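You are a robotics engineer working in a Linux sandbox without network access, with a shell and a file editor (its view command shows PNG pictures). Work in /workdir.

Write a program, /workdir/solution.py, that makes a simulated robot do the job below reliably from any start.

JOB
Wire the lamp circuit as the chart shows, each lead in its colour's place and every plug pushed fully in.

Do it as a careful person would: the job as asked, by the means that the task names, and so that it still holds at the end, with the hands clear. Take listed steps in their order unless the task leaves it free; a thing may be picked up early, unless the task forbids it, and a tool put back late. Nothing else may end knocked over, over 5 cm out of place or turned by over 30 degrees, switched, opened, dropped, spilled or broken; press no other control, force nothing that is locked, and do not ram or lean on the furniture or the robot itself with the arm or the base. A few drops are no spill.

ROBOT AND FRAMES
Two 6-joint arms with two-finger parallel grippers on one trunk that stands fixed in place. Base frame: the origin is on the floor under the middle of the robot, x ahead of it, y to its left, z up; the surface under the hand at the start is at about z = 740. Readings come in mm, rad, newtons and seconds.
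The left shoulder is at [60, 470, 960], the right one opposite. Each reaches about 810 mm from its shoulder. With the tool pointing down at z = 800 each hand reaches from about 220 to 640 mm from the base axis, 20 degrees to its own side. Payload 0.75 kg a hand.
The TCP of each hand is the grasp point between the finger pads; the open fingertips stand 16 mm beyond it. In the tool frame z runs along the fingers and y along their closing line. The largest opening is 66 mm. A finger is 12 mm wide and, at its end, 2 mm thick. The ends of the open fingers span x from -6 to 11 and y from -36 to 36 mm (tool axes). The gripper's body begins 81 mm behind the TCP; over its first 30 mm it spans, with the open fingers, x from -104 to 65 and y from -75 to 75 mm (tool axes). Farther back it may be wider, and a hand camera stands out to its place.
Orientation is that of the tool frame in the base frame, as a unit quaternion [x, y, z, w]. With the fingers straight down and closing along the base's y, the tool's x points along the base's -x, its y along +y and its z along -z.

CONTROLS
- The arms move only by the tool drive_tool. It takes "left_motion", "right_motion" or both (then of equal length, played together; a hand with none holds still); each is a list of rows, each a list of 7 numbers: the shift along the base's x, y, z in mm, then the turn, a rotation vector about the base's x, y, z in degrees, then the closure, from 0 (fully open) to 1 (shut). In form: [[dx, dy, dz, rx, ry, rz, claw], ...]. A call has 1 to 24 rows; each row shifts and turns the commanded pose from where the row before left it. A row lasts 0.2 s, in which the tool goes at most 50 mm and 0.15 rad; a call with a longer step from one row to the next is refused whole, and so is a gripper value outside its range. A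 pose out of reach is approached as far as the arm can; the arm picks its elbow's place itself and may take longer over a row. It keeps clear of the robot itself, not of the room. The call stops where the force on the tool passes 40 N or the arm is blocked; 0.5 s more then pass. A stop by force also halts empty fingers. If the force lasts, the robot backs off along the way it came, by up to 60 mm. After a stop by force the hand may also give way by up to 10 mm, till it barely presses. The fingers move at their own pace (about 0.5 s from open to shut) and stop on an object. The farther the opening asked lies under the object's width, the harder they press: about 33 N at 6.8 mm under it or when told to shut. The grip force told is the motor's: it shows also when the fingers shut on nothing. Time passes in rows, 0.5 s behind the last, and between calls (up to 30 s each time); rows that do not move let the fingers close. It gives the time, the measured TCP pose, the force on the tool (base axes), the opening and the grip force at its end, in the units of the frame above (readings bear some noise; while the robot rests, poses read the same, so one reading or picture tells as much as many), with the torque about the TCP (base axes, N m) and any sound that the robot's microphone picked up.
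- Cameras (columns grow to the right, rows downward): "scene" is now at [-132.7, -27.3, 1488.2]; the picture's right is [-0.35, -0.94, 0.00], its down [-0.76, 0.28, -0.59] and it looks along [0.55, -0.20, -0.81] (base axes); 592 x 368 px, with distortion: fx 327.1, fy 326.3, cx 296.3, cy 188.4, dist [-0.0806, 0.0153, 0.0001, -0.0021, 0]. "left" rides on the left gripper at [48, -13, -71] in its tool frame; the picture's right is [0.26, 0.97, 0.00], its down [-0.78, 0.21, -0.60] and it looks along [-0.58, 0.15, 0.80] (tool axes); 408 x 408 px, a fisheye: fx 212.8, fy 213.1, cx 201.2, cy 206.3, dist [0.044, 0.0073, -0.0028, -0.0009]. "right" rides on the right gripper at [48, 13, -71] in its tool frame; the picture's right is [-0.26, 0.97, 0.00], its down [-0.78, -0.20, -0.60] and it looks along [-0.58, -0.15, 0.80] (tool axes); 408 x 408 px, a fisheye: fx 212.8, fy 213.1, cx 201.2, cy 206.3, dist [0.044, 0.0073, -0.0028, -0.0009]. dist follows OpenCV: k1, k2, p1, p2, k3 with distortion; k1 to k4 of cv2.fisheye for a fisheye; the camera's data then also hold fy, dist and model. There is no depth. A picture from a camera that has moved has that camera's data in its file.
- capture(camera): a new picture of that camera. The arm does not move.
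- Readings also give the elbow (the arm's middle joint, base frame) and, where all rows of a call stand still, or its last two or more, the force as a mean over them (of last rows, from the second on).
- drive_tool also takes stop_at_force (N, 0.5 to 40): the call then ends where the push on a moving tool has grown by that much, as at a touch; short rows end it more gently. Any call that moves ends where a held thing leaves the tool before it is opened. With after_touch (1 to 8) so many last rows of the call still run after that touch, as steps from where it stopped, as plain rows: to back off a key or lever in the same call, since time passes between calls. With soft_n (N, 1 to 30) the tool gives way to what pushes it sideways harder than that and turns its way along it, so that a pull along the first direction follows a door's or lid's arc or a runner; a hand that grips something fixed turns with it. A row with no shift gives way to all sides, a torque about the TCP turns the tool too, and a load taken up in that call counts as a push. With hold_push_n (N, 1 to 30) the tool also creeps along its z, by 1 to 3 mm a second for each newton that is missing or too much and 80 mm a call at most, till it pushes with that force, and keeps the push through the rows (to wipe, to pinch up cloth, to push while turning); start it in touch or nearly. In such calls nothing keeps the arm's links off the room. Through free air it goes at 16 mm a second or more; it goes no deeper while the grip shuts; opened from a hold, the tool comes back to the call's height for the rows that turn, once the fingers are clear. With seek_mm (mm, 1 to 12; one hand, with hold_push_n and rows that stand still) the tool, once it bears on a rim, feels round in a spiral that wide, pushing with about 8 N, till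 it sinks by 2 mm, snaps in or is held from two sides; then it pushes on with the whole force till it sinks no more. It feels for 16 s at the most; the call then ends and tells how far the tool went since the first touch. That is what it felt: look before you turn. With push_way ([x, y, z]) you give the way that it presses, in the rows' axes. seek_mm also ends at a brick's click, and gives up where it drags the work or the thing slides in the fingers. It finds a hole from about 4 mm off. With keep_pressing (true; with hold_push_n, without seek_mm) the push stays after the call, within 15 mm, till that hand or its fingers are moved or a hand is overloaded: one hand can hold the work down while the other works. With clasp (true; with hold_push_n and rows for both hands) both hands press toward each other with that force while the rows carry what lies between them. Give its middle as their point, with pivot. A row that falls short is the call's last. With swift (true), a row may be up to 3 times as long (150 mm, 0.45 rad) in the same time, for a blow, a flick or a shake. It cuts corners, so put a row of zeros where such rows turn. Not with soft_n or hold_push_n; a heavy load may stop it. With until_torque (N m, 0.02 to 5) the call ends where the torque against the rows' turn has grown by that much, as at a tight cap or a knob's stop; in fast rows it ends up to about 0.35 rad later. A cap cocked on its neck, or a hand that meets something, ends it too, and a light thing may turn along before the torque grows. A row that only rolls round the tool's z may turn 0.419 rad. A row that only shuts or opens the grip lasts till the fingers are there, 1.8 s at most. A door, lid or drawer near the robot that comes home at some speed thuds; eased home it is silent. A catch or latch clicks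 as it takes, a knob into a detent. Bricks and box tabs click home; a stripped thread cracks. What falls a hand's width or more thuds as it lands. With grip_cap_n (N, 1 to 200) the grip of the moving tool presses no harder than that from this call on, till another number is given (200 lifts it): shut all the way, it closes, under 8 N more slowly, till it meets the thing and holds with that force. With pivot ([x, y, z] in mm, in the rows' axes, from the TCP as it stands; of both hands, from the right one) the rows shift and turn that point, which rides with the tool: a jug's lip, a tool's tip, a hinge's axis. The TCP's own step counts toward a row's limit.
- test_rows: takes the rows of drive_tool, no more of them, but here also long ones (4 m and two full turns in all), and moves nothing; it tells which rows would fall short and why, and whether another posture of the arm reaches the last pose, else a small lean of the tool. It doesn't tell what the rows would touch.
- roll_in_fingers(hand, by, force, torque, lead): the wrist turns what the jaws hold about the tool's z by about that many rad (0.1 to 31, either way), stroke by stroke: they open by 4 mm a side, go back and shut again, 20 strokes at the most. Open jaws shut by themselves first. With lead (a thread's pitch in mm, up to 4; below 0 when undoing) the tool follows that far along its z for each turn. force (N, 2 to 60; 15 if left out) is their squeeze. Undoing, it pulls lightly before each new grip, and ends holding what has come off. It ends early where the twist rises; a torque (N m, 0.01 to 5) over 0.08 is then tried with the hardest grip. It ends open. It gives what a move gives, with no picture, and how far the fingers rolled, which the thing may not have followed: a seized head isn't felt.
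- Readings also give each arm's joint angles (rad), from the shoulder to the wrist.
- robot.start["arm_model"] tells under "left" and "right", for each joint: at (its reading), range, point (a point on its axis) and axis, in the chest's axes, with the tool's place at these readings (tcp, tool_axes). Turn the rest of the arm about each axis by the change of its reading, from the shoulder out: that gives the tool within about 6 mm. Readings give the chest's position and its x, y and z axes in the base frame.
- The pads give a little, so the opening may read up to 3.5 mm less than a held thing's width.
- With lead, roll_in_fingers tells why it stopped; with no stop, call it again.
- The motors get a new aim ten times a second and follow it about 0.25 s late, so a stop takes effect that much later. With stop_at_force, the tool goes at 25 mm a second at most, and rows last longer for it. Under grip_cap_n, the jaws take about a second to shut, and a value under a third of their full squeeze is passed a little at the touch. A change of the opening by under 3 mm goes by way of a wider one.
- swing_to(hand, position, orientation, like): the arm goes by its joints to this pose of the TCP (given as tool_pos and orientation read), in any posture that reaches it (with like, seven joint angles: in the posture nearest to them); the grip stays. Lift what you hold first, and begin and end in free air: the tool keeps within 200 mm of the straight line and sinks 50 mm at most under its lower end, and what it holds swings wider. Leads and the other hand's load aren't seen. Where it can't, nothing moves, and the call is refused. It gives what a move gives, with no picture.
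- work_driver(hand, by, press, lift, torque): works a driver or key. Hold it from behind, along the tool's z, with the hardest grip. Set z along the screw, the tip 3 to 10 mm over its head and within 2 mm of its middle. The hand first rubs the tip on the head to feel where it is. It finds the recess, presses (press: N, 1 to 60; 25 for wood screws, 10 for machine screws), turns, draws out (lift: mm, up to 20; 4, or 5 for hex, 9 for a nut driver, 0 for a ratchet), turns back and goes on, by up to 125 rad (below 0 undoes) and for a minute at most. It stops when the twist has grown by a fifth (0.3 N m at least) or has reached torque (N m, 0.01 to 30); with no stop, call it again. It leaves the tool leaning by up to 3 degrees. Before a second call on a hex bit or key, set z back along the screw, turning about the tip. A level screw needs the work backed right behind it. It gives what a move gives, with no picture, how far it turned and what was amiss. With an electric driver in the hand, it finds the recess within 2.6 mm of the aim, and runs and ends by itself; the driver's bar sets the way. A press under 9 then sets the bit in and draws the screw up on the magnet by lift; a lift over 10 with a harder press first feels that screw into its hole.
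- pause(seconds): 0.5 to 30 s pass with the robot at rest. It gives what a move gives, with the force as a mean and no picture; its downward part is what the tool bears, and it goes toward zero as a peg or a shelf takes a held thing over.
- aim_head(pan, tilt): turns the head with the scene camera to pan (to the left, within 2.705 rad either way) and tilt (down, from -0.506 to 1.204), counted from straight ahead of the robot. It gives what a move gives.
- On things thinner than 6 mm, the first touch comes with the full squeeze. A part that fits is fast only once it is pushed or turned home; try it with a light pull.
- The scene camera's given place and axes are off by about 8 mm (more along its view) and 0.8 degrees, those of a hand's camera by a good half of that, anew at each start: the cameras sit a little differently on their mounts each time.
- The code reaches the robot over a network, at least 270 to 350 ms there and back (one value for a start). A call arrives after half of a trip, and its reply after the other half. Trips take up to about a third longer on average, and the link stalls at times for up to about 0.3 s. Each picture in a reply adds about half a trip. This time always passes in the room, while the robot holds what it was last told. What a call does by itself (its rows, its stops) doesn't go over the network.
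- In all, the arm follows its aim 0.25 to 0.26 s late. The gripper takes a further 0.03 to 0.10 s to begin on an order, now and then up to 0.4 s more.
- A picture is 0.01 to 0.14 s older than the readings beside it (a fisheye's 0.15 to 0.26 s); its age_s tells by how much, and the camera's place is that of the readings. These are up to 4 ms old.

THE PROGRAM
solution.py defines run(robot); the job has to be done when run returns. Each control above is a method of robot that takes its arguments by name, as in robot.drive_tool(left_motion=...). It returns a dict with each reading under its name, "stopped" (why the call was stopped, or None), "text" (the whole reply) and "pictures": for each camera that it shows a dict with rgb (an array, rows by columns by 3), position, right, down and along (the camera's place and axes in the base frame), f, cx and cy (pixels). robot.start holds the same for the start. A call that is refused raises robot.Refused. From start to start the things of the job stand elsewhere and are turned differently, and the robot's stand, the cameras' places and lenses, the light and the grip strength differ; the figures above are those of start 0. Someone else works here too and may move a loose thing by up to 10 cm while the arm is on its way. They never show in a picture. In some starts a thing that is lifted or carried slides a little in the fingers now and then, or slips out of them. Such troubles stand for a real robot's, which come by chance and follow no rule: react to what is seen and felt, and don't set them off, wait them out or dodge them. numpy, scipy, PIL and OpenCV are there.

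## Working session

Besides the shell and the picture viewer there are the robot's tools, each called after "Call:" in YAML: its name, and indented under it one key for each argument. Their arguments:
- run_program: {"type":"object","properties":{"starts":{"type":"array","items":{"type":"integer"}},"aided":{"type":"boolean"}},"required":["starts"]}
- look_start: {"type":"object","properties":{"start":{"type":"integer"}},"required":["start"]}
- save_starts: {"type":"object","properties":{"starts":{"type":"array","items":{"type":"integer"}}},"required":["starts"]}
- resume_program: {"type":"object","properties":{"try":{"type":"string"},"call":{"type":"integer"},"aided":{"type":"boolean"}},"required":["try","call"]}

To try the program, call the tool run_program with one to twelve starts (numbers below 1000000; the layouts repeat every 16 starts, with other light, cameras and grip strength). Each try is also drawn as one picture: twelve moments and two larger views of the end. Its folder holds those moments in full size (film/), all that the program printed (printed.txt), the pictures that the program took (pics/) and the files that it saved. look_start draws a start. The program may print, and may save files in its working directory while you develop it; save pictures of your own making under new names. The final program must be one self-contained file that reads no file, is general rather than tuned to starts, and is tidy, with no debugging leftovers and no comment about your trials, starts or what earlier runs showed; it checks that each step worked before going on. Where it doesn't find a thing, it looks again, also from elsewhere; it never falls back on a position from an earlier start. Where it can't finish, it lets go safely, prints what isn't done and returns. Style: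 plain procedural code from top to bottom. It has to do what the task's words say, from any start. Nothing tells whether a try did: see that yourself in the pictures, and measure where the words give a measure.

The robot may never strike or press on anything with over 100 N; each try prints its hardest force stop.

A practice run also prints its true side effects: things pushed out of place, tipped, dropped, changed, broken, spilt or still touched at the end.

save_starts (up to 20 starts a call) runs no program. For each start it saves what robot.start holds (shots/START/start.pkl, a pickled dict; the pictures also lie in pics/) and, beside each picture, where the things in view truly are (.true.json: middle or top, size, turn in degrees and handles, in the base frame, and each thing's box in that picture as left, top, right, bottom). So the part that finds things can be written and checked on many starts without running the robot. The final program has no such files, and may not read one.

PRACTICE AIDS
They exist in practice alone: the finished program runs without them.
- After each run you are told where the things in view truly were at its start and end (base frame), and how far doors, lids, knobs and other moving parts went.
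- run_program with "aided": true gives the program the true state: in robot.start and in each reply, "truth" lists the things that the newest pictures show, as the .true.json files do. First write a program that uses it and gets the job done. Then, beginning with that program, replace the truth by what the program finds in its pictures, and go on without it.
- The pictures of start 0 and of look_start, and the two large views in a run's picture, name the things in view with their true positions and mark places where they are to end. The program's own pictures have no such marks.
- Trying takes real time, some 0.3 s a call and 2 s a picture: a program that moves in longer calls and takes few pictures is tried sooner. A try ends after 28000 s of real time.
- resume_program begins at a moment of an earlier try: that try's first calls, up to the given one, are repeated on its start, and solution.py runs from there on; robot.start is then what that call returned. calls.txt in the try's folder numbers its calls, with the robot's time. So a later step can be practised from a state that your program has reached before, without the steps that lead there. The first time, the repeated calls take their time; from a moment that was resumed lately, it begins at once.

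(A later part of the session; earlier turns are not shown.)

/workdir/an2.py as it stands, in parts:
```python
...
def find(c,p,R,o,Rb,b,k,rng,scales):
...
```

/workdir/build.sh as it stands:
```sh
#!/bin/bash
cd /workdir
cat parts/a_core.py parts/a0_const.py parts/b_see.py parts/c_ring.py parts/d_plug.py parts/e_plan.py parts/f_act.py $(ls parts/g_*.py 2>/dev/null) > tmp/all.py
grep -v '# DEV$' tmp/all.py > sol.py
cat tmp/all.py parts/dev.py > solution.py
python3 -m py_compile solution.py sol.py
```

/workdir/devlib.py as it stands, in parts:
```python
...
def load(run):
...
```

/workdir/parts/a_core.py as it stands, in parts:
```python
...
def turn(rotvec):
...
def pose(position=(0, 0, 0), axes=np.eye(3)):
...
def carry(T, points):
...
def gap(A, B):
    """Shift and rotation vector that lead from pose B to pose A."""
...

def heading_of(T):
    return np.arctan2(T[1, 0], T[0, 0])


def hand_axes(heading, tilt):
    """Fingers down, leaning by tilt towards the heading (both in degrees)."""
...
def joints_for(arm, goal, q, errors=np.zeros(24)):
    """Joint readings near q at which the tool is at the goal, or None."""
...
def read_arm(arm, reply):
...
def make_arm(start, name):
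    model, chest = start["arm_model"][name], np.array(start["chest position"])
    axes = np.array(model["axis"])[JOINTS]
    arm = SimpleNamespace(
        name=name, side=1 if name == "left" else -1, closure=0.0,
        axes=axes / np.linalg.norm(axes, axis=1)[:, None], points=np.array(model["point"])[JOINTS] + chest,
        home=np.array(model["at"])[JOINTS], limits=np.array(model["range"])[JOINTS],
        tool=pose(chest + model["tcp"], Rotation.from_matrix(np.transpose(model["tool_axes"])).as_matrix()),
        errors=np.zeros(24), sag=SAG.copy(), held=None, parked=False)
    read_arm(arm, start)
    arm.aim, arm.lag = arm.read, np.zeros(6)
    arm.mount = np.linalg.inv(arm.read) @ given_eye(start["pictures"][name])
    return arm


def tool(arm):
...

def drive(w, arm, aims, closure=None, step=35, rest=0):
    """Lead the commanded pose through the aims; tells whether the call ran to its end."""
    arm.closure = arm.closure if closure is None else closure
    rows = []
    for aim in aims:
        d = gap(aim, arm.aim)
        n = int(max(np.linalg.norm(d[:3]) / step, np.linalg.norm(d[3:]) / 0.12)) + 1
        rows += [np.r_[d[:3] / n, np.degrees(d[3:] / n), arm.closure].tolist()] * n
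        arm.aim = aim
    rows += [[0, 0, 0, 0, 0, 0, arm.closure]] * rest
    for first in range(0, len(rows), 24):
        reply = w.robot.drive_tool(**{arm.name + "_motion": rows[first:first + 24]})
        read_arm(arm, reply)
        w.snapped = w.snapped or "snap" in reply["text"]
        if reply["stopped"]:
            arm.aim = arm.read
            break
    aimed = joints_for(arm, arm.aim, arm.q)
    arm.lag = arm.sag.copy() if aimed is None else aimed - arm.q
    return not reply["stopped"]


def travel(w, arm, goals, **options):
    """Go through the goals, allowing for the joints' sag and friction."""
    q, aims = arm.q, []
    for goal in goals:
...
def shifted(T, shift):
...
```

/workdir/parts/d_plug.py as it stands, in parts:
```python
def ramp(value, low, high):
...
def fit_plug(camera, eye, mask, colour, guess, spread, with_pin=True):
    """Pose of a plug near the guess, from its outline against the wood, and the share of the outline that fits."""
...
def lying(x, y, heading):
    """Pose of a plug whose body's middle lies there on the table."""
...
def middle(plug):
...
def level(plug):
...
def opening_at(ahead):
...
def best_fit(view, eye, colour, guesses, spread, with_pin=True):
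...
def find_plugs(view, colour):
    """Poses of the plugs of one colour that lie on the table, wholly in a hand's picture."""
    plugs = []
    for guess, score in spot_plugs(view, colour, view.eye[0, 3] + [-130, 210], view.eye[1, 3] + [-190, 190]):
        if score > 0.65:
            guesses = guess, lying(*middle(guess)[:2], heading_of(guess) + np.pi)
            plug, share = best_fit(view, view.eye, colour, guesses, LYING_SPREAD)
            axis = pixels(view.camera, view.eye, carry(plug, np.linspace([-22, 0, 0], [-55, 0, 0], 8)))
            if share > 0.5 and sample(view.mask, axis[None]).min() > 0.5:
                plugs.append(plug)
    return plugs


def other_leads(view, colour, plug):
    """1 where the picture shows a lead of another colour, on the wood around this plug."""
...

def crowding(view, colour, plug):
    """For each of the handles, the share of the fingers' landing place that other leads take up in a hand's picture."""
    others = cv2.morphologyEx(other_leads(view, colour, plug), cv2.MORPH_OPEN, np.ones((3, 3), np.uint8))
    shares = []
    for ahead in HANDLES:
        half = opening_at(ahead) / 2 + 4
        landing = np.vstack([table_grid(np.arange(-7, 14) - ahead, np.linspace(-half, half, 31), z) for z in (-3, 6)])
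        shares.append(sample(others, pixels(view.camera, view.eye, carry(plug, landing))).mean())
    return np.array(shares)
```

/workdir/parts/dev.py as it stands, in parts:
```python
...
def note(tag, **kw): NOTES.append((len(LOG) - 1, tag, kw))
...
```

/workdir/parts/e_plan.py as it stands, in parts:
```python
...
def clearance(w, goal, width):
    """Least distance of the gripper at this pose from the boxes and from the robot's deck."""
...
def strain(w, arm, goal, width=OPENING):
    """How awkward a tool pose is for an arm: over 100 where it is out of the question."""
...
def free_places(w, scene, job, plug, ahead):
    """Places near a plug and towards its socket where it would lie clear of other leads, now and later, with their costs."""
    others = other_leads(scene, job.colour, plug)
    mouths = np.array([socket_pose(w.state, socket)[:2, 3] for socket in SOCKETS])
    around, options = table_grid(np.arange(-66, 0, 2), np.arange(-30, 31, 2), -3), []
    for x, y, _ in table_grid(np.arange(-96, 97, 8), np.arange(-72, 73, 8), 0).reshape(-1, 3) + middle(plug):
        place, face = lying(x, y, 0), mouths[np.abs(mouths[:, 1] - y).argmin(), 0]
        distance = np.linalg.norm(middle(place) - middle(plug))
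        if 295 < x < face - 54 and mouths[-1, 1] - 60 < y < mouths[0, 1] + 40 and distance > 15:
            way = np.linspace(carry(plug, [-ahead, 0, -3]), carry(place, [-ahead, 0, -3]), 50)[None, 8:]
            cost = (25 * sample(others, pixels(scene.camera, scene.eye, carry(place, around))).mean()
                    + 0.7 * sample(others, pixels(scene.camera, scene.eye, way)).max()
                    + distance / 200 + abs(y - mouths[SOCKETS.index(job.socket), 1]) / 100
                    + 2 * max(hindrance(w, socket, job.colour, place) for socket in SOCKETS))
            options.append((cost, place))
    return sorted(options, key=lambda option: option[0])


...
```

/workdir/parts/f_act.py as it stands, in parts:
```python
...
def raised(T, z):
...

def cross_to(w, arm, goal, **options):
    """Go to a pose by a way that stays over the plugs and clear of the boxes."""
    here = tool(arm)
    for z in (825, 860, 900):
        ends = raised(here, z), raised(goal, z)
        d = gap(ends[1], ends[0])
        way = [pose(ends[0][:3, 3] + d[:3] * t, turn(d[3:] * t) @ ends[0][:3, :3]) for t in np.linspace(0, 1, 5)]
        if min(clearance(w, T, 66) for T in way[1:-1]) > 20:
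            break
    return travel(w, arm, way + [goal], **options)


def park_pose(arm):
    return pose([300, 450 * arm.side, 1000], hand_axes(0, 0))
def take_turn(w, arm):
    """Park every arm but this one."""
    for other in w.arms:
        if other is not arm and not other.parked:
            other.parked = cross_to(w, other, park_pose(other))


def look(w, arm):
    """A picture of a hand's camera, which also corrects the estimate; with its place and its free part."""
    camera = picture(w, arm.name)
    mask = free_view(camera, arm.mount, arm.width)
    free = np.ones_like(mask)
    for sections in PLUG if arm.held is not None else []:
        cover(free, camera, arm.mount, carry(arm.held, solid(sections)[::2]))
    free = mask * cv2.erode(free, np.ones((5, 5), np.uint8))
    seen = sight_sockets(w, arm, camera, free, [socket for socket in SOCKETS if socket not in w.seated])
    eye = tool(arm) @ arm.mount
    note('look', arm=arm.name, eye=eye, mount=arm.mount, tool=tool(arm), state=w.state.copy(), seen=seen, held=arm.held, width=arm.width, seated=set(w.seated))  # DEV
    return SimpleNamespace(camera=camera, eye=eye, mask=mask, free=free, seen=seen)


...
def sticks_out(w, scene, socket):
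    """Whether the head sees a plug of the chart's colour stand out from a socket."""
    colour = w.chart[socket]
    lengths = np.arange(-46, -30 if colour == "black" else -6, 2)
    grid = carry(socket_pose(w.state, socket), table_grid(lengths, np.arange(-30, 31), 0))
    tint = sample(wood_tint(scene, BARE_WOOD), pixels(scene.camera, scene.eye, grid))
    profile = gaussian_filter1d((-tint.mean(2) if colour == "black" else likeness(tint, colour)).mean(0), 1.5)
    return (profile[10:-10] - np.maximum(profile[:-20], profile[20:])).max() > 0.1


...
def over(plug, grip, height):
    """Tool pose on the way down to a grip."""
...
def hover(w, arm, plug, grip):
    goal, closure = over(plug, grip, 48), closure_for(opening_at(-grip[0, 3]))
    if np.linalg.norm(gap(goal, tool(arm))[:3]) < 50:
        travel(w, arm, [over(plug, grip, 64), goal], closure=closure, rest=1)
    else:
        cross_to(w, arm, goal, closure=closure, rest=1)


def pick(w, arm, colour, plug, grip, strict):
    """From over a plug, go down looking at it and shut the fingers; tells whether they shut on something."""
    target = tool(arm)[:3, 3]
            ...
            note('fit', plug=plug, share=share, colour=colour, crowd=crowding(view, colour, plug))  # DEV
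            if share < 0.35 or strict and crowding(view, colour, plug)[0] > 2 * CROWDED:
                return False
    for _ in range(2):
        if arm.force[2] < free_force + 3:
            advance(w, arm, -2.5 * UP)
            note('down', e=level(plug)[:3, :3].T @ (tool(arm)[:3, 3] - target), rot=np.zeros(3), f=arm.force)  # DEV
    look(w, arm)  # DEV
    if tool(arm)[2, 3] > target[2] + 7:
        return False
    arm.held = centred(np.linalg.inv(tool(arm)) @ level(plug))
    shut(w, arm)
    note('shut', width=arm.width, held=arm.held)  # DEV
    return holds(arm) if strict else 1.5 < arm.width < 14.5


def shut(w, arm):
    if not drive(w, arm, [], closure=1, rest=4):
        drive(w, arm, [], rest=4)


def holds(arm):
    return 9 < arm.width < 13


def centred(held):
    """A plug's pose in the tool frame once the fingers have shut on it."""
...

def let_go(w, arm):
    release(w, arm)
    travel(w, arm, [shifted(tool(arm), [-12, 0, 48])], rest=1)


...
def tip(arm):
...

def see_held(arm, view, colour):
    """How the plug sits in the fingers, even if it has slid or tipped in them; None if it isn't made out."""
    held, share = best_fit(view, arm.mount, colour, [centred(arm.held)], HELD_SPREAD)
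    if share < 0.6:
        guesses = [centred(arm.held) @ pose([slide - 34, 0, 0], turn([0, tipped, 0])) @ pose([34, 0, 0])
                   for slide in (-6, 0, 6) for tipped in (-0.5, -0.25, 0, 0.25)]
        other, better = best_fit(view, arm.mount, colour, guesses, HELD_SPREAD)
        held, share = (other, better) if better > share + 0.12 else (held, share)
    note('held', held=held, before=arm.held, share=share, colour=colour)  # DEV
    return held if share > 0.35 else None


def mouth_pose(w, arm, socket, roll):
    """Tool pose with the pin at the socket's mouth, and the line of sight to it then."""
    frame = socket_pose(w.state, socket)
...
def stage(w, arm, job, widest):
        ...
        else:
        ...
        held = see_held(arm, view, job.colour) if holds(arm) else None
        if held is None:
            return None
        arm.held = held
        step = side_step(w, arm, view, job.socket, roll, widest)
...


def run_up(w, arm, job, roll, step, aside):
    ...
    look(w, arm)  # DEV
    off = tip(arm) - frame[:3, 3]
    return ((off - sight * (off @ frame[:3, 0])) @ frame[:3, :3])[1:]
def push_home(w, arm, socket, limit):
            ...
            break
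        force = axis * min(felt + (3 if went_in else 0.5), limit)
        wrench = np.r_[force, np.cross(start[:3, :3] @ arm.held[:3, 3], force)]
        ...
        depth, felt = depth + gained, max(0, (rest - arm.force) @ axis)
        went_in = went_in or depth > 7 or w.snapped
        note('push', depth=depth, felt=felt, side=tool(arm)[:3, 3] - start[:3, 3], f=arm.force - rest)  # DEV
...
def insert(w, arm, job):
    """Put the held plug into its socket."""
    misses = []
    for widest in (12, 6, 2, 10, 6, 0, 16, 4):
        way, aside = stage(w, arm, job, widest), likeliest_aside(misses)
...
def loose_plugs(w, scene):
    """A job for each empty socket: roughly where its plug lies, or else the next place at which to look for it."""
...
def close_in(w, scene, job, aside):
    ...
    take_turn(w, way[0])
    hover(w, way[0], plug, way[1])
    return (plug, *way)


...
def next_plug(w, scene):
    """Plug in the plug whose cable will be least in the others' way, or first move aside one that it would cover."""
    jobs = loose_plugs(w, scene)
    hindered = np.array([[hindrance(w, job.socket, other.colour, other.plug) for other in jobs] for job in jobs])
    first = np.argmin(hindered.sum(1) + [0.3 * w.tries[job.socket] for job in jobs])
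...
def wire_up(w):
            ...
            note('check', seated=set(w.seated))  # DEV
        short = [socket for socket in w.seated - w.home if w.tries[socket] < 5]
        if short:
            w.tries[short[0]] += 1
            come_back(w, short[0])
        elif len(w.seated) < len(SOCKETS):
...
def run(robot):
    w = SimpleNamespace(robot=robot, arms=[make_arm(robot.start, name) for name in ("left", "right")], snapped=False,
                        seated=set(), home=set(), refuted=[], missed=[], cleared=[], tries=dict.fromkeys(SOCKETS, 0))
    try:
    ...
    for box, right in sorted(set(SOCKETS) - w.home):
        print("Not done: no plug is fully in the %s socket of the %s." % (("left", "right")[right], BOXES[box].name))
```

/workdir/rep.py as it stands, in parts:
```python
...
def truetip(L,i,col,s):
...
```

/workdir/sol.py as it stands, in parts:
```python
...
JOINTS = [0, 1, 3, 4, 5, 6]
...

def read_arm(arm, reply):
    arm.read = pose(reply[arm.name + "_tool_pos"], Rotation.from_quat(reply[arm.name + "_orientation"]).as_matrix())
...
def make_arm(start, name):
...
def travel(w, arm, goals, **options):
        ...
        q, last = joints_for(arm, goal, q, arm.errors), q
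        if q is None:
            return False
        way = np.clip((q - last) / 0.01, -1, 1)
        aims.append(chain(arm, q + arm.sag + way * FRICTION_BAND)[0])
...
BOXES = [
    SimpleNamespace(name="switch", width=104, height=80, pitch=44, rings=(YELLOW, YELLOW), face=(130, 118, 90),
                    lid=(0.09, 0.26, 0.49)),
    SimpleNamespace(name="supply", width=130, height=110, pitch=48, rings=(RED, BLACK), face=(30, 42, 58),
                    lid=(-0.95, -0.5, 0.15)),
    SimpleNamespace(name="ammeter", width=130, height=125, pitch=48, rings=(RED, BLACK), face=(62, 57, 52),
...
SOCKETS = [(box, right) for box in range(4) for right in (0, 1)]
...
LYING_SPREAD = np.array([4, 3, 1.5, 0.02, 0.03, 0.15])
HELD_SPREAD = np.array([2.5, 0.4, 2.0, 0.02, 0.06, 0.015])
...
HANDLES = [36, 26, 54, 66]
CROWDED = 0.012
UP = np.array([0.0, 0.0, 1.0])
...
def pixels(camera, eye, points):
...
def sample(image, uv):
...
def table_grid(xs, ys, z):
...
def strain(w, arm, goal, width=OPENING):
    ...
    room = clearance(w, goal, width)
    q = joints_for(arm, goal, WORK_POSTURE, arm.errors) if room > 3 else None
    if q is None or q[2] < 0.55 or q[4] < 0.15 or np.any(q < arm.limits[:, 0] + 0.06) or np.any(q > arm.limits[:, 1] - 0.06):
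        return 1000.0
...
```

```bash
cd /workdir; cp -r parts parts_017; cat > tmp/ed1.py <<'E'
def sub(f,a,b):
    p='/workdir/parts/'+f;s=open(p).read()
    assert s.count(a)==1,(f,s.count(a),a)
    open(p,'w').write(s.replace(a,b))
def fn(f,name,new):
    p='/workdir/parts/'+f;s=open(p).read()
    i=s.index('def '+name+'(');j=s.find('\n\n\ndef ',i);j=len(s)-1 if j<0 else j
    open(p,'w').write(s[:i]+new.strip('\n')+s[j:])
E
cat > tmp/ed2.py <<'E'
from ed1 import *
sub('a_core.py','def heading_of(T):','''def between(A, B, share):
    d = gap(B, A) * share
    return pose(A[:3, 3] + d[:3], turn(d[3:]) @ A[:3, :3])


def heading_of(T):''')
fn('a_core.py','drive','''
def drive(w, arm, aims, closure=None, step=35, rest=0):
    """Lead the commanded pose through the aims; tells whether the arm followed to the end."""
    arm.closure = arm.closure if closure is None else closure
    rows, way = [], [arm.aim]
    for aim in aims:
        d = gap(aim, way[-1])
        n = int(max(np.linalg.norm(d[:3]) / step, np.linalg.norm(d[3:]) / 0.12)) + 1
        rows += [np.r_[d[:3] / n, np.degrees(d[3:] / n), arm.closure].tolist()] * n
        way += [between(way[-1], aim, (i + 1) / n) for i in range(n)]
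    rows += [[0, 0, 0, 0, 0, 0, arm.closure]] * rest
    for first in range(0, len(rows), 24):
        reply = w.robot.drive_tool(**{arm.name + "_motion": rows[first:first + 24]})
        read_arm(arm, reply)
        w.snapped = w.snapped or "snap" in reply["text"]
        arm.aim = way[min(first + 24, len(way) - 1)]
        aimed = joints_for(arm, arm.aim, arm.q)
        # After a stop, or short of a pose that it can't reach, the robot goes on from where the tool is.
        if reply["stopped"] or aimed is None or np.abs(aimed - arm.q).max() > 0.2:
            note('dropped', arm=arm.name, stopped=reply["stopped"], lag=None if aimed is None else aimed - arm.q)  # DEV
            arm.aim, arm.lag = arm.read, np.zeros(6)
            return False
        arm.lag = aimed - arm.q
    return True
''')
fn('f_act.py','cross_to','''
def cross_to(w, arm, goal, **options):
    """Go to a pose by a way that stays over the plugs and clear of the boxes, and doesn't wind the wrist up."""
    for z in (825, 860, 900):
        first, last = raised(tool(arm), z), raised(goal, z)
        half = between(first, last, 0.5)
        if np.linalg.norm(gap(first, last)[3:]) > 1.7:
            half[:3, :3] = hand_axes(0, 0)
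        way = [between(first, half, 0.5), half, between(half, last, 0.5)]
        if min(clearance(w, T, 66) for T in way) > 20:
            break
    return travel(w, arm, [first, *way, last, goal], **options)
''')
sub('f_act.py','other.parked = cross_to(w, other, park_pose(other))','other.parked = any(cross_to(w, other, park_pose(other)) for _ in range(2))')
sub('f_act.py','''        travel(w, arm, [over(plug, grip, 64), goal], closure=closure, rest=1)
    else:
        cross_to(w, arm, goal, closure=closure, rest=1)
''','''        return travel(w, arm, [over(plug, grip, 64), goal], closure=closure, rest=1)
    return cross_to(w, arm, goal, closure=closure, rest=1)
''')
sub('f_act.py','''    hover(w, way[0], plug, way[1])
    return (plug, *way)
''','''    return (plug, *way) if hover(w, way[0], plug, way[1]) else None
''')
# plug direction
sub('d_plug.py','''            guesses = guess, lying(*middle(guess)[:2], heading_of(guess) + np.pi)
            plug, share = best_fit(view, view.eye, colour, guesses, LYING_SPREAD)
            axis = pixels(view.camera, view.eye, carry(plug, np.linspace([-22, 0, 0], [-55, 0, 0], 8)))
            if share > 0.5 and sample(view.mask, axis[None]).min() > 0.5:
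''','''            ways = guess, lying(*middle(guess)[:2], heading_of(guess) + np.pi)
            fits = [fit_plug(view.camera, view.eye, view.mask, colour, way, LYING_SPREAD) for way in ways]
            plug = max(fits, key=lambda fit: fit[1] + 0.05 * (fit[0][0, 0] + fit[0][:3, 0] @ guess[:3, 0]))[0]
            axis = pixels(view.camera, view.eye, carry(plug, np.linspace([-22, 0, 0], [-55, 0, 0], 8)))
            if max(share for _, share in fits) > 0.5 and sample(view.mask, axis[None]).min() > 0.5:
''')
fn('d_plug.py','crowding','''
def taken_up(view, colour, plug, zones):
    """The share that other leads take up in a hand's picture, for each (from, to, half width) zone along a plug."""
    others = cv2.morphologyEx(other_leads(view, colour, plug), cv2.MORPH_OPEN, np.ones((3, 3), np.uint8))
    grids = [np.vstack([table_grid(np.arange(rear, front + 1), np.linspace(-half, half, 31), z) for z in (-3, 6)])
             for rear, front, half in zones]
    return np.array([sample(others, pixels(view.camera, view.eye, carry(plug, grid))).mean() for grid in grids])


def crowding(view, colour, plug):
    """For each of the handles, how much of the fingers' landing place is taken up."""
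    return taken_up(view, colour, plug, [(-7 - ahead, 13 - ahead, opening_at(ahead) / 2 + 4) for ahead in HANDLES])
''')
sub('f_act.py','''            if share < 0.35 or strict and crowding(view, colour, plug)[0] > 2 * CROWDED:
                return False
''','''            if share < 0.35 or strict and crowding(view, colour, plug)[0] > 2 * CROWDED:
                return False
            overlaid = taken_up(view, colour, plug, [(-26, 8, 6)])[0] > CROWDED
''')
sub('f_act.py','''    look(w, arm)  # DEV
    if tool(arm)[2, 3] > target[2] + 7:
        return False
    arm.held = centred(np.linalg.inv(tool(arm)) @ level(plug))
    shut(w, arm)
    note('shut', width=arm.width, held=arm.held)  # DEV
    return holds(arm) if strict else 1.5 < arm.width < 14.5
''','''    if tool(arm)[2, 3] > target[2] + 7:
        return False
    arm.held = arm.taken = centred(np.linalg.inv(tool(arm)) @ level(plug))
    shut(w, arm)
    note('shut', width=arm.width, held=arm.held, overlaid=overlaid)  # DEV
    if overlaid and arm.width > 1.5:
        draw_back(w, arm, plug)
    return holds(arm) if strict else 1.5 < arm.width < 14.5


def draw_back(w, arm, plug):
    """Pull a plug out from under another lead, so that lifting it doesn't take that one along."""
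    for length in (30, 20, 10):
        goal = shifted(tool(arm), 8 * UP - length * level(plug)[:3, 0])
        if strain(w, arm, goal) < 100:
            travel(w, arm, [goal], step=10)
            return
''')
sub('a_core.py','held=None, parked=False','held=None, taken=None, parked=False')
fn('f_act.py','see_held','''
def see_held(arm, view, colour):
    """How the plug sits in the fingers, even if it has slid or tipped since it was taken; None if it isn't made out."""
    held, share = best_fit(view, arm.mount, colour, [arm.taken], HELD_SPREAD)
    note('held', held=held, before=arm.held, share=share, colour=colour)  # DEV
    if share > 0.35 and np.linalg.norm(gap(held, arm.taken)[3:]) < 0.11:
        return held
    guesses = [arm.taken @ pose([slide - 34, 0, 0], turn([0, tipped, 0])) @ pose([34, 0, 0])
               for slide in (-6, 0, 6) for tipped in (-0.5, -0.25, 0)]
    held, share = best_fit(view, arm.mount, colour, guesses + [centred(held)], HELD_SPREAD)
    note('retaken', off=gap(np.linalg.inv(arm.taken) @ held, np.eye(4)) * [1, 1, 1, 57, 57, 57], share=share)  # DEV
    arm.taken = centred(held)
    return held if share > 0.5 else None
''')
sub('f_act.py','''    look(w, arm)  # DEV
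    off = tip(arm)''','''    off = tip(arm)''')
sub('f_act.py','''    let_go(w, arm)
    look(w, arm)  # DEV
''','''    let_go(w, arm)
''')
sub('f_act.py','''            if held is None:
                return None
            if np.linalg''','''            if held is None or before < 30 and job.socket not in w.sighted:
                return None
            if np.linalg''')
sub('f_act.py','''    eye = tool(arm) @ arm.mount
    note('look\'''','''    w.sighted.update(seen)
    eye = tool(arm) @ arm.mount
    note('look\'''')
sub('f_act.py','''    misses = []
    for widest''','''    misses, w.sighted = [], set()
    for widest''')
sub('f_act.py','seated=set(), home=set(), refuted=[], missed=[], cleared=[], tries=dict.fromkeys(SOCKETS, 0))',
 '''sighted=set(), seated=set(), home=set(), refuted=[], missed=[], cleared=[], revisited=[],
                        tries=dict.fromkeys(SOCKETS, 0))''')
sub('f_act.py','''        short = [socket for socket in w.seated - w.home if w.tries[socket] < 5]
        if short:
            w.tries[short[0]] += 1
''','''        short = [socket for socket in w.seated - w.home if w.revisited.count(socket) < 2]
        if short:
            w.revisited.append(short[0])
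''')
sub('f_act.py','felt + (3 if went_in else 0.5)','felt + (3 if went_in or depth > 7 else 0.5)')
sub('f_act.py','went_in = went_in or depth > 7 or w.snapped','went_in = went_in or depth > 11 or w.snapped')
sub('f_act.py','np.arange(-30, 31), 0))\n    tint','np.arange(-42, 43), 0))\n    tint')
sub('f_act.py','''        print("Not done: no plug is fully in the %s socket of the %s." % (("left", "right")[right], BOXES[box].name))''',
'''        lack = "the plug was not heard to snap home" if (box, right) in w.seated else "there is no plug"
        print("Not done: %s in the %s socket of the %s." % (lack, ("left", "right")[right], BOXES[box].name))''')
# trail cost
sub('e_plan.py','''    around, options = table_grid(np.arange(-66, 0, 2), np.arange(-30, 31, 2), -3), []
''','''    around, options = table_grid(np.arange(-66, 0, 2), np.arange(-30, 31, 2), -3), []
    loose = np.reshape([middle(other.plug) for other in scene.jobs if other is not job], (-1, 1, 3))
''')
sub('e_plan.py','''            cost = (25 * sample''','''            trail = carry(place, np.linspace([0, 0, 0], [-120, 0, 0], 13))
            cost = (25 * sample''')
sub('e_plan.py','''                    + 2 * max(hindrance''','''                    + 2 * ramp(np.linalg.norm(loose - trail, axis=2).min(initial=45), 45, 25)
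                    + 2 * max(hindrance''')
sub('f_act.py','''    jobs = loose_plugs(w, scene)
''','''    jobs = scene.jobs = loose_plugs(w, scene)
''')
E
cd tmp && python3 ed2.py && cd .. && ./build.sh && cat an37.py | head -50
```

```text
from rep import *
CH={(0,0):'yellow',(0,1):'red',(1,0):'red',(1,1):'black',(2,0):'yellow',(2,1):'blue',(3,0):'blue',(3,1):'black'}
def world(run,i):
    L,N=load('runs/'+run);k=[k for j,t,k in N if j<=i and t=='survey'][-1];si=[j for j,t,k in N if j<=i and t=='survey'][-1]
    arms=[make_arm(L[0][2],n) for n in('left','right')]
    w=SimpleNamespace(state=k['state'].copy(),arms=arms,seated=k['seated'],missed=[],chart=CH,refuted=[],tries=dict.fromkeys(SOCKETS,0),cleared=[])
    for a,f in zip(arms,(0,24)):
        a.errors=w.state[f:f+24];a.mount=[k for j,t,k in N if t=='look' and k['arm']==a.name][0]['mount']
    cam=prep(L[si][2]['pictures']['scene'])
    scene=bare_table(w,SimpleNamespace(camera=cam,eye=shifted(given_eye(cam),np.r_[k['offset'],0]),mask=np.ones(cam['image'].shape[:2],np.float32)))
    return L,N,w,scene
if __name__=='__main__':
    L,N,w,scene=world('016_start9',146)
    job=SimpleNamespace(colour='blue',socket=(2,1),plug=lying(280.2,72.7,.06))
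    for c,p in free_places(w,scene,job,job.plug,36)[:8]:print(round(c,2),ph(p),plan_grip(w,p,job.socket)[0])
    for a in w.arms:
        for t in GRIPS:print(a.name,t,best_roll(w,a,(2,1),grip_pose(*t))[0],pin_hidden(a,grip_pose(*t)))
    print(plan_move(w,scene,job,job.plug,np.zeros(4)))
```

```bash
cd /workdir; cat > an46.py <<'E'
from rep import *
import glob
M=[]
for run in [r[:-8] for r in sorted(glob.glob('runs/01[67]_*/log.pkl'))]:
    L,N=pickle.load(open(run+'/log.pkl','rb'))
    st=load(run)[0][0][2] if 0 else L[0][2]
    arms={n:make_arm(st,n) for n in('left','right')}
    for i,(m,kw,r) in enumerate(L):
        if m!='drive_tool' or not isinstance(r,dict):continue
        n=list(kw)[0][:-7];a=arms[n]
        for row in kw[n+'_motion']:a.aim=pose(a.aim[:3,3]+row[:3],turn(np.radians(row[3:6]))@a.aim[:3,:3])
        read_arm(a,r);q=joints_for(a,a.aim,a.q);g=gap(a.aim,a.read)
        bad=q is None or np.abs(q-a.q).max()>.2
        if r['stopped'] or bad:
            print(run,i,n,r['stopped'] and r['stopped'][:30],None if q is None else (q-a.q).round(2),g.round(2),a.q.round(1));a.aim=a.read
        else:M.append(np.abs(q-a.q).max())
print(np.percentile(M,[50,90,99,99.9,100]))
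E
python3 an46.py | cut -c1-220 | head -60
```

```text
runs/017_start102 296 right None [ 0.19 -0.38  0.74 -0.4  -0.57 -1.21] [-38.03  10.63  20.58  -0.37   0.13   1.62] [ 0.9  1.1  0.6 -0.2  1.7 -3. ]
runs/017_start102 297 right None [ 0.08 -0.04  0.22 -0.17 -0.17 -0.39] [-14.51   1.35 -26.66  -0.15   0.04   0.54] [ 0.9  1.1  0.6 -0.2  1.7 -3. ]
runs/017_start102 305 right None [ 0.   -0.48  0.97 -0.62 -0.78 -1.3 ] [-17.35 -90.55  17.51  -0.43   0.13   1.86] [ 1.   1.   1.  -0.3  1.4 -3.1]
runs/017_start102 307 right None [ 0.58 -0.52  1.86 -0.93 -0.56 -0.41] [-193.78 -336.26    5.35   -1.02    0.49    1.85] [ 1.   0.9  1.1 -0.3  1.4 -3.1]
runs/017_start102 310 right None None [160.2  258.98  -7.75   0.89  -0.44  -1.93] [ 0.9  1.2  0.3 -0.2  1.7 -2.7]
runs/017_start102 317 right None [-0.04  0.77 -1.17 -0.47 -0.04  0.21] [183.72 349.64 -32.85   0.44  -0.44   0.22] [ 1.2  0.   2.7 -0.8  1.   1.7]
runs/017_start102 319 right None [-1.56 -0.4  -0.72  0.02 -0.02 -1.75] [ 141.76 -297.25  285.74   -0.17    0.02   -0.25] [ 1.2  0.   2.7 -0.8  1.   1.7]
runs/017_start102 322 right None None [   3.82  579.46 -181.16    0.66   -0.34    0.32] [ 1.2  0.   2.7 -0.8  1.   1.7]
runs/017_start102 323 right None [ 0.05  0.38 -0.03 -0.17 -0.25  0.27] [-10.4    8.92 -75.7   -0.02   0.06   0.06] [ 1.2  0.   2.7 -0.8  1.   1.7]
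runs/017_start102 325 right None [-1.68 -0.41 -0.9  -0.06 -0.34 -1.58] [ 175.4  -335.72  407.88   -0.27   -0.48   -0.26] [ 1.2  0.   2.7 -0.8  1.   1.7]
runs/017_start102 326 right None [-1.21 -0.13  0.1  -0.66 -0.24 -0.39] [  40.17 -201.83   16.93   -0.13    0.1    -0.24] [ 1.2 -0.   2.7 -0.8  1.   1.6]
runs/017_start102 329 right None None [-235.23  599.55 -319.86    0.5     0.21    0.58] [ 1.2  0.   2.7 -0.8  1.   1.7]
runs/017_start102 332 right None None [-23.81 -61.31  11.34  -0.05   0.15  -0.07] [-0.7  0.7  0.2 -0.5  1.5 -0.3]
runs/017_start102 333 right None None [-12.84 -23.21  -2.31   0.01   0.07  -0.03] [-0.7  0.8  0.2 -0.5  1.5 -0.3]
runs/017_start102 336 right None None [  26.01 -167.14   66.98   -0.24   -0.23   -0.3 ] [-1.1  0.9  0.3 -0.7  1.2  0.2]
runs/017_start102 337 right None [ 1.17 -1.06  1.91  0.42 -0.62  0.39] [ 209.07  646.8  -129.12    0.63   -0.22    1.11] [-1.1  0.9  0.2 -0.7  1.2  0.2]
runs/017_start102 340 right None None [-182.28 -427.67    3.11    0.      0.     -0.84] [-1.6  1.2  0.2 -0.4  1.1 -0.1]
runs/017_start102 341 right None None [-118.54 -466.6   193.56   -0.52   -0.25   -0.89] [-1.6  1.2  0.2 -0.4  1.1 -0.1]
runs/017_start102 342 right None [1.   0.33 0.44 0.34 1.1  0.44] [134.85 230.   -85.15  -0.04  -0.52   0.63] [-1.2 -0.4  2.4 -3.   0.6  3. ]
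runs/017_start102 346 right None None [ -12.66 -275.12 -211.84   -0.05    1.42    2.06] [-1.1 -0.4  2.5 -2.9  0.6  3. ]
runs/017_start102 347 right None [ 2.95  0.57 -0.91 -2.31 -2.71  3.11] [-72.4  672.48 161.3    0.85  -1.22   1.23] [-1.1 -0.5  2.5 -2.9  0.6  3. ]
runs/017_start102 348 right None [ 0.88  0.86 -0.01  1.46  0.58 -0.54] [  38.88  119.78 -294.45    0.52    0.53   -0.49] [-1.1 -0.5  2.5 -2.9  0.6  3. ]
runs/017_start102 350 right None None [ -73.28 -430.82   12.6     0.      0.     -0.92] [-1.3  1.1  0.3 -1.5  0.8  1.6]
runs/017_start102 351 right None None [435.38  74.53 175.23   0.21   0.99   0.59] [-1.3  1.1  0.3 -1.5  0.8  1.6]
runs/017_start102 355 right stopped in row 2 (right hand): None [-630.55 -155.25 -253.49   -1.4    -0.83   -1.62] [-0.7  1.   2.3 -2.1  1.7  2.7]
runs/017_start102 357 right stopped in row 3 (right hand): [ 0.52  0.87 -1.13  0.57  0.58  0.04] [  85.96  177.69 -147.83   -0.67   -0.18   -0.04] [-0.7  1.   2.2 -2.1  1.8  2.8]
runs/017_start102 360 right stopped in row 3 (right hand): [ 1.45  1.16 -1.78  1.12  0.73 -0.16] [  33.04  446.97 -216.97   -0.48   -0.36    0.09] [-0.7  1.   2.2 -2.1  1.9  2.9]
runs/017_start102 362 right stopped in row 3 (right hand): [ 0.57  0.85 -1.08  0.54  0.57  0.11] [  86.69  205.55 -153.08   -0.67   -0.22    0.09] [-0.7  1.   2.2 -2.1  2.   3. ]
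runs/017_start102 365 right stopped in row 2 (right hand): [ 1.36  1.13 -1.62  0.79  0.51 -0.17] [  51.6   403.76 -238.29   -0.42   -0.38    0.39] [-0.6  1.1  2.2 -2.1  2.1  3.1]
runs/017_start102 367 right None [ 0.64  0.8  -1.03  0.56  0.58  0.17] [  91.84  236.17 -148.99   -0.67   -0.27    0.2 ] [-0.6  1.1  2.2 -2.1  2.1  3.1]
runs/017_start102 368 right None [-0.08  0.22 -0.26  0.21  0.54 -0.58] [-1.03 45.96  7.13  0.83  0.26 -0.31] [-0.4  0.8  1.1 -0.8  2.2  1.1]
runs/017_start102 369 right None [-0.05  0.15 -0.14  0.12  0.31 -0.5 ] [ -6.96  29.77 -10.3    0.63   0.23  -0.13] [-0.4  0.8  1.1 -0.8  2.2  1. ]
runs/017_start102 372 right None [-0.16  0.48  0.18 -0.28  0.17  1.49] [ -89.31   -5.9  -128.77   -1.22    0.22    0.42] [-0.5  0.8  1.3 -1.   2.2  1.4]
runs/017_start102 373 right None [-0.2   0.17 -0.02 -0.29  0.18  0.06] [ -9.47 -19.63 -25.12  -0.    -0.03   0.06] [-0.4  0.6  2.8 -2.4  1.1  2.8]
runs/017_start102 375 right stopped in row 3 (right hand): None [ 362.42 -121.73  240.92    1.7    -0.32   -0.47] [-0.4  0.5  2.7 -2.4  1.   2.7]
runs/017_start102 378 right stopped in row 3 (right hand): [ 0.5   0.82 -1.53  2.46  0.29 -0.84] [ 155.36  316.31 -203.85    0.7     0.33   -1.27] [-0.4  0.5  2.7 -2.2  1.   2.7]
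runs/017_start102 380 right stopped in row 3 (right hand): [ 0.07  0.63 -1.7   2.4   0.27 -1.36] [328.47 180.29 -85.08   1.29  -0.05  -0.81] [-0.3  0.6  2.6 -2.   1.   2.7]
runs/017_start102 383 right stopped in row 3 (right hand): [ 0.55  0.97 -1.85  2.34  0.51 -0.77] [ 186.88  450.04 -189.89    1.02    0.38   -0.99] [-0.2  0.6  2.6 -1.8  1.   2.6]
runs/017_start102 385 right stopped in row 3 (right hand): [ 0.12  0.73 -1.78  2.22  0.48 -1.2 ] [336.39 284.4  -68.61   1.54  -0.05  -0.6 ] [-0.2  0.6  2.5 -1.6  1.   2.5]
runs/017_start102 388 right stopped in row 3 (right hand): [ 0.68  1.07 -1.85  2.15  0.64 -0.49] [ 129.52  539.1  -175.85    1.13    0.45   -0.79] [-0.2  0.6  2.4 -1.3  1.   2.4]
runs/017_start102 390 right stopped in row 3 (right hand): [ 0.2   0.74 -1.62  1.99  0.54 -0.98] [318.33 337.04 -48.82   1.68  -0.18  -0.41] [-0.3  0.6  2.3 -1.1  1.1  2.2]
runs/017_start102 393 right stopped in row 4 (right hand): [ 0.24  0.7  -1.5   1.92  0.53 -0.95] [317.16 351.86 -15.21   1.79  -0.34  -0.23] [-0.3  0.7  2.1 -0.9  1.2  2.1]
runs/017_start102 397 right stopped in row 4 (right hand): [ 0.29  0.68 -1.44  1.89  0.54 -0.95] [321.8  356.94  22.16   1.89  -0.53  -0.05] [-0.4  0.7  2.  -0.8  1.2  1.9]
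runs/017_start102 400 right stopped in row 4 (right hand): [ 0.34  0.65 -1.36  1.81  0.52 -0.9 ] [320.62 348.7   54.02   1.88  -0.75   0.09] [-0.4  0.7  1.9 -0.6  1.3  1.7]
runs/017_start102 404 right stopped in row 5 (right hand): [ 0.38  0.63 -1.27  1.69  0.48 -0.82] [309.52 321.37  78.29   1.77  -0.98   0.19] [-0.5  0.8  1.7 -0.4  1.5  1.5]
runs/017_start102 407 right stopped in row 7 (right hand): [ 0.46  0.56 -1.14  1.49  0.44 -0.67] [284.49 282.45 114.01   1.45  -1.22   0.28] [-0.7  0.8  1.6 -0.1  1.6  1.1]
runs/017_start102 411 right stopped in row 9 (right hand): [ 0.52  0.64 -0.83  1.24  0.27 -0.09] [213.93 235.55  19.71   0.96  -0.64  -0.09] [-0.8  0.9  1.4  0.4  1.7  0.6]
runs/017_start102 413 right stopped in row 6 (right hand): [ 0.32  0.49 -0.76  1.1   0.55 -0.81] [153.27  80.04  84.6    0.85  -1.58   0.05] [-0.9  0.9  1.4  0.6  1.8  0.3]
runs/017_start107 224 right stopped in row 9 (right hand): [ 0.01  0.03 -0.04  0.   -0.   -0.  ] [ 2.54 10.89 -5.12  0.01 -0.    0.01] [ 1.   0.5  1.8 -0.4  0.8  1.5]
runs/017_start96 49 left stopped in row 1 (left hand):  [ 0.    0.03 -0.04 -0.01  0.    0.01] [ 6.15 -6.8  -6.24  0.   -0.    0.  ] [ 0.8  0.5  2.  -0.2  0.5  0.8]
runs/017_start99 163 right stopped in row 1 (right hand): [-0.01  0.03 -0.02  0.03 -0.   -0.03] [ 5.43  1.04 -5.53  0.01  0.01 -0.01] [ 0.6  0.4  2.3 -0.3  0.4  1.1]
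[0.03 0.05 0.09 0.11 0.15]
```

```bash
cd /workdir; cat > an47.py <<'E'
from rep import *
import glob
Q=[]
for run in [r[:-8] for r in sorted(glob.glob('runs/01[67]_*/log.pkl'))]:
    if '102' in run:continue
    L,N=pickle.load(open(run+'/log.pkl','rb'))
    for i,(m,kw,r) in enumerate(L):
        if m=='drive_tool' and isinstance(r,dict):Q.append(np.array(r[list(kw)[0][:-7]+'_joint angles'])[JOINTS])
print(make_arm(L[0][2],'left').limits.T,make_arm(L[0][2],'right').limits.T,np.percentile(Q,[0,0.1,1,50,99,99.9,100],axis=0),sep='\n')
E
python3 an47.py
```

```text
[[-3.05 -1.82  0.03 -3.05 -1.83 -3.05]
 [ 3.05  1.22  3.11  3.05  2.2   3.05]]
[[-3.05 -1.82  0.03 -3.05 -1.83 -3.05]
 [ 3.05  1.22  3.11  3.05  2.2   3.05]]
[[ 0.03 -0.4   0.61 -2.02  0.13 -2.49]
 [ 0.05 -0.39  0.73 -1.86  0.17  0.01]
 [ 0.07 -0.38  0.9  -1.04  0.33  0.05]
 [ 0.85  0.58  1.7  -0.35  0.73  1.11]
 [ 1.19  1.01  2.44  0.24  1.41  1.98]
 [ 1.24  1.09  2.65  0.47  1.46  2.54]
 [ 1.26  1.1   2.72  0.47  1.47  2.75]]
```

```bash
cd /workdir; cat > tmp/ed3.py <<'E'
from ed1 import *
sub('a_core.py','def read_arm(arm, reply):','''def slack(arm, q):
    """How far (rad) the joints stay from their limits."""
    return np.minimum(q - arm.limits[:, 0], arm.limits[:, 1] - q).min()


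def read_arm(arm, reply):''')
sub('a_core.py','''        if q is None:
            return False
        way = np.clip''','''        if q is None or slack(arm, q) < -0.03:
            note('refused', arm=arm.name, q=q)  # DEV
            return False
        way = np.clip''')
sub('e_plan.py','''WORK_POSTURE, arm.errors) if room > 3 else None
    if q is None or q[2] < 0.55 or q[4] < 0.15 or np.any(q < arm.limits[:, 0] + 0.06) or np.any(q > arm.limits[:, 1] - 0.06):''','''WORK_POSTURE, arm.errors) if room > 3 and abs(heading_of(goal)) > 0.35 else None
    if q is None or q[2] < 0.55 or q[4] < 0.15 or slack(arm, q) < 0.06:''')
E
cd tmp && python3 ed3.py && cd .. && ./build.sh && python3 - <<'E'
from sol import *
for h in (0,30,150,165,-170):print(h,heading_of(pose(axes=hand_axes(h,20))))
E
cat > res.py <<'E'
from rep import *
for run in sys.argv[1:]:
    try:L,N=pickle.load(open('runs/'+run+'/log.pkl','rb'))
    except Exception as e:print(run,e);continue
    n=-1;out=[];mv=0;x=''
    for i,t,k in N:
        if t=='plan':n+=1;p=(n,i,k['colour'],k['socket']);pk=0;arm='-';seat=0;asd='*'*k['aside']
        if t=='aim':arm=k['arm'][0]
        if t=='poke':pk+=1
        if t=='survey':mv=max(mv,np.linalg.norm(k['moved'],axis=1).max())
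        if t=='seat':seat+=1
        if t in('dropped','refused','retaken'):x+=' [%s@%d]'%(t,i)
        if t=='shut' and k.get('overlaid'):x+=' [overlaid]'
        if t=='result':
            tt=truetip(L,i,*p[2:]);g='' if tt is None or k['result'] not in('in','short','back','back?') or 16.5-tt[0][0]<1.1 else ' gap%.0f'%(16.5-tt[0][0])
            out.append('%d:%d %s%d%d%s%s %s%s%s%s%s'%(p[0],p[1],p[2][:3],*p[3],arm,asd,k['result'],'(%d)'%pk if pk>1 else '','+'*seat,g,x));x=''
    print(run,len(L),'mv%.0f'%mv,'snaps',sum('heard' in r and 'snap' in r['heard'] for m,kw,r in L if isinstance(r,dict)),{r['heard'] for m,kw,r in L if isinstance(r,dict) and 'heard' in r}-{'snap'} or '',' | '.join(out),x)
E
```

```text
0 3.141592653589793
30 -2.6179938779914944
150 -0.5235987755982988
165 -0.2617993877991497
-170 0.1745329251994329
```

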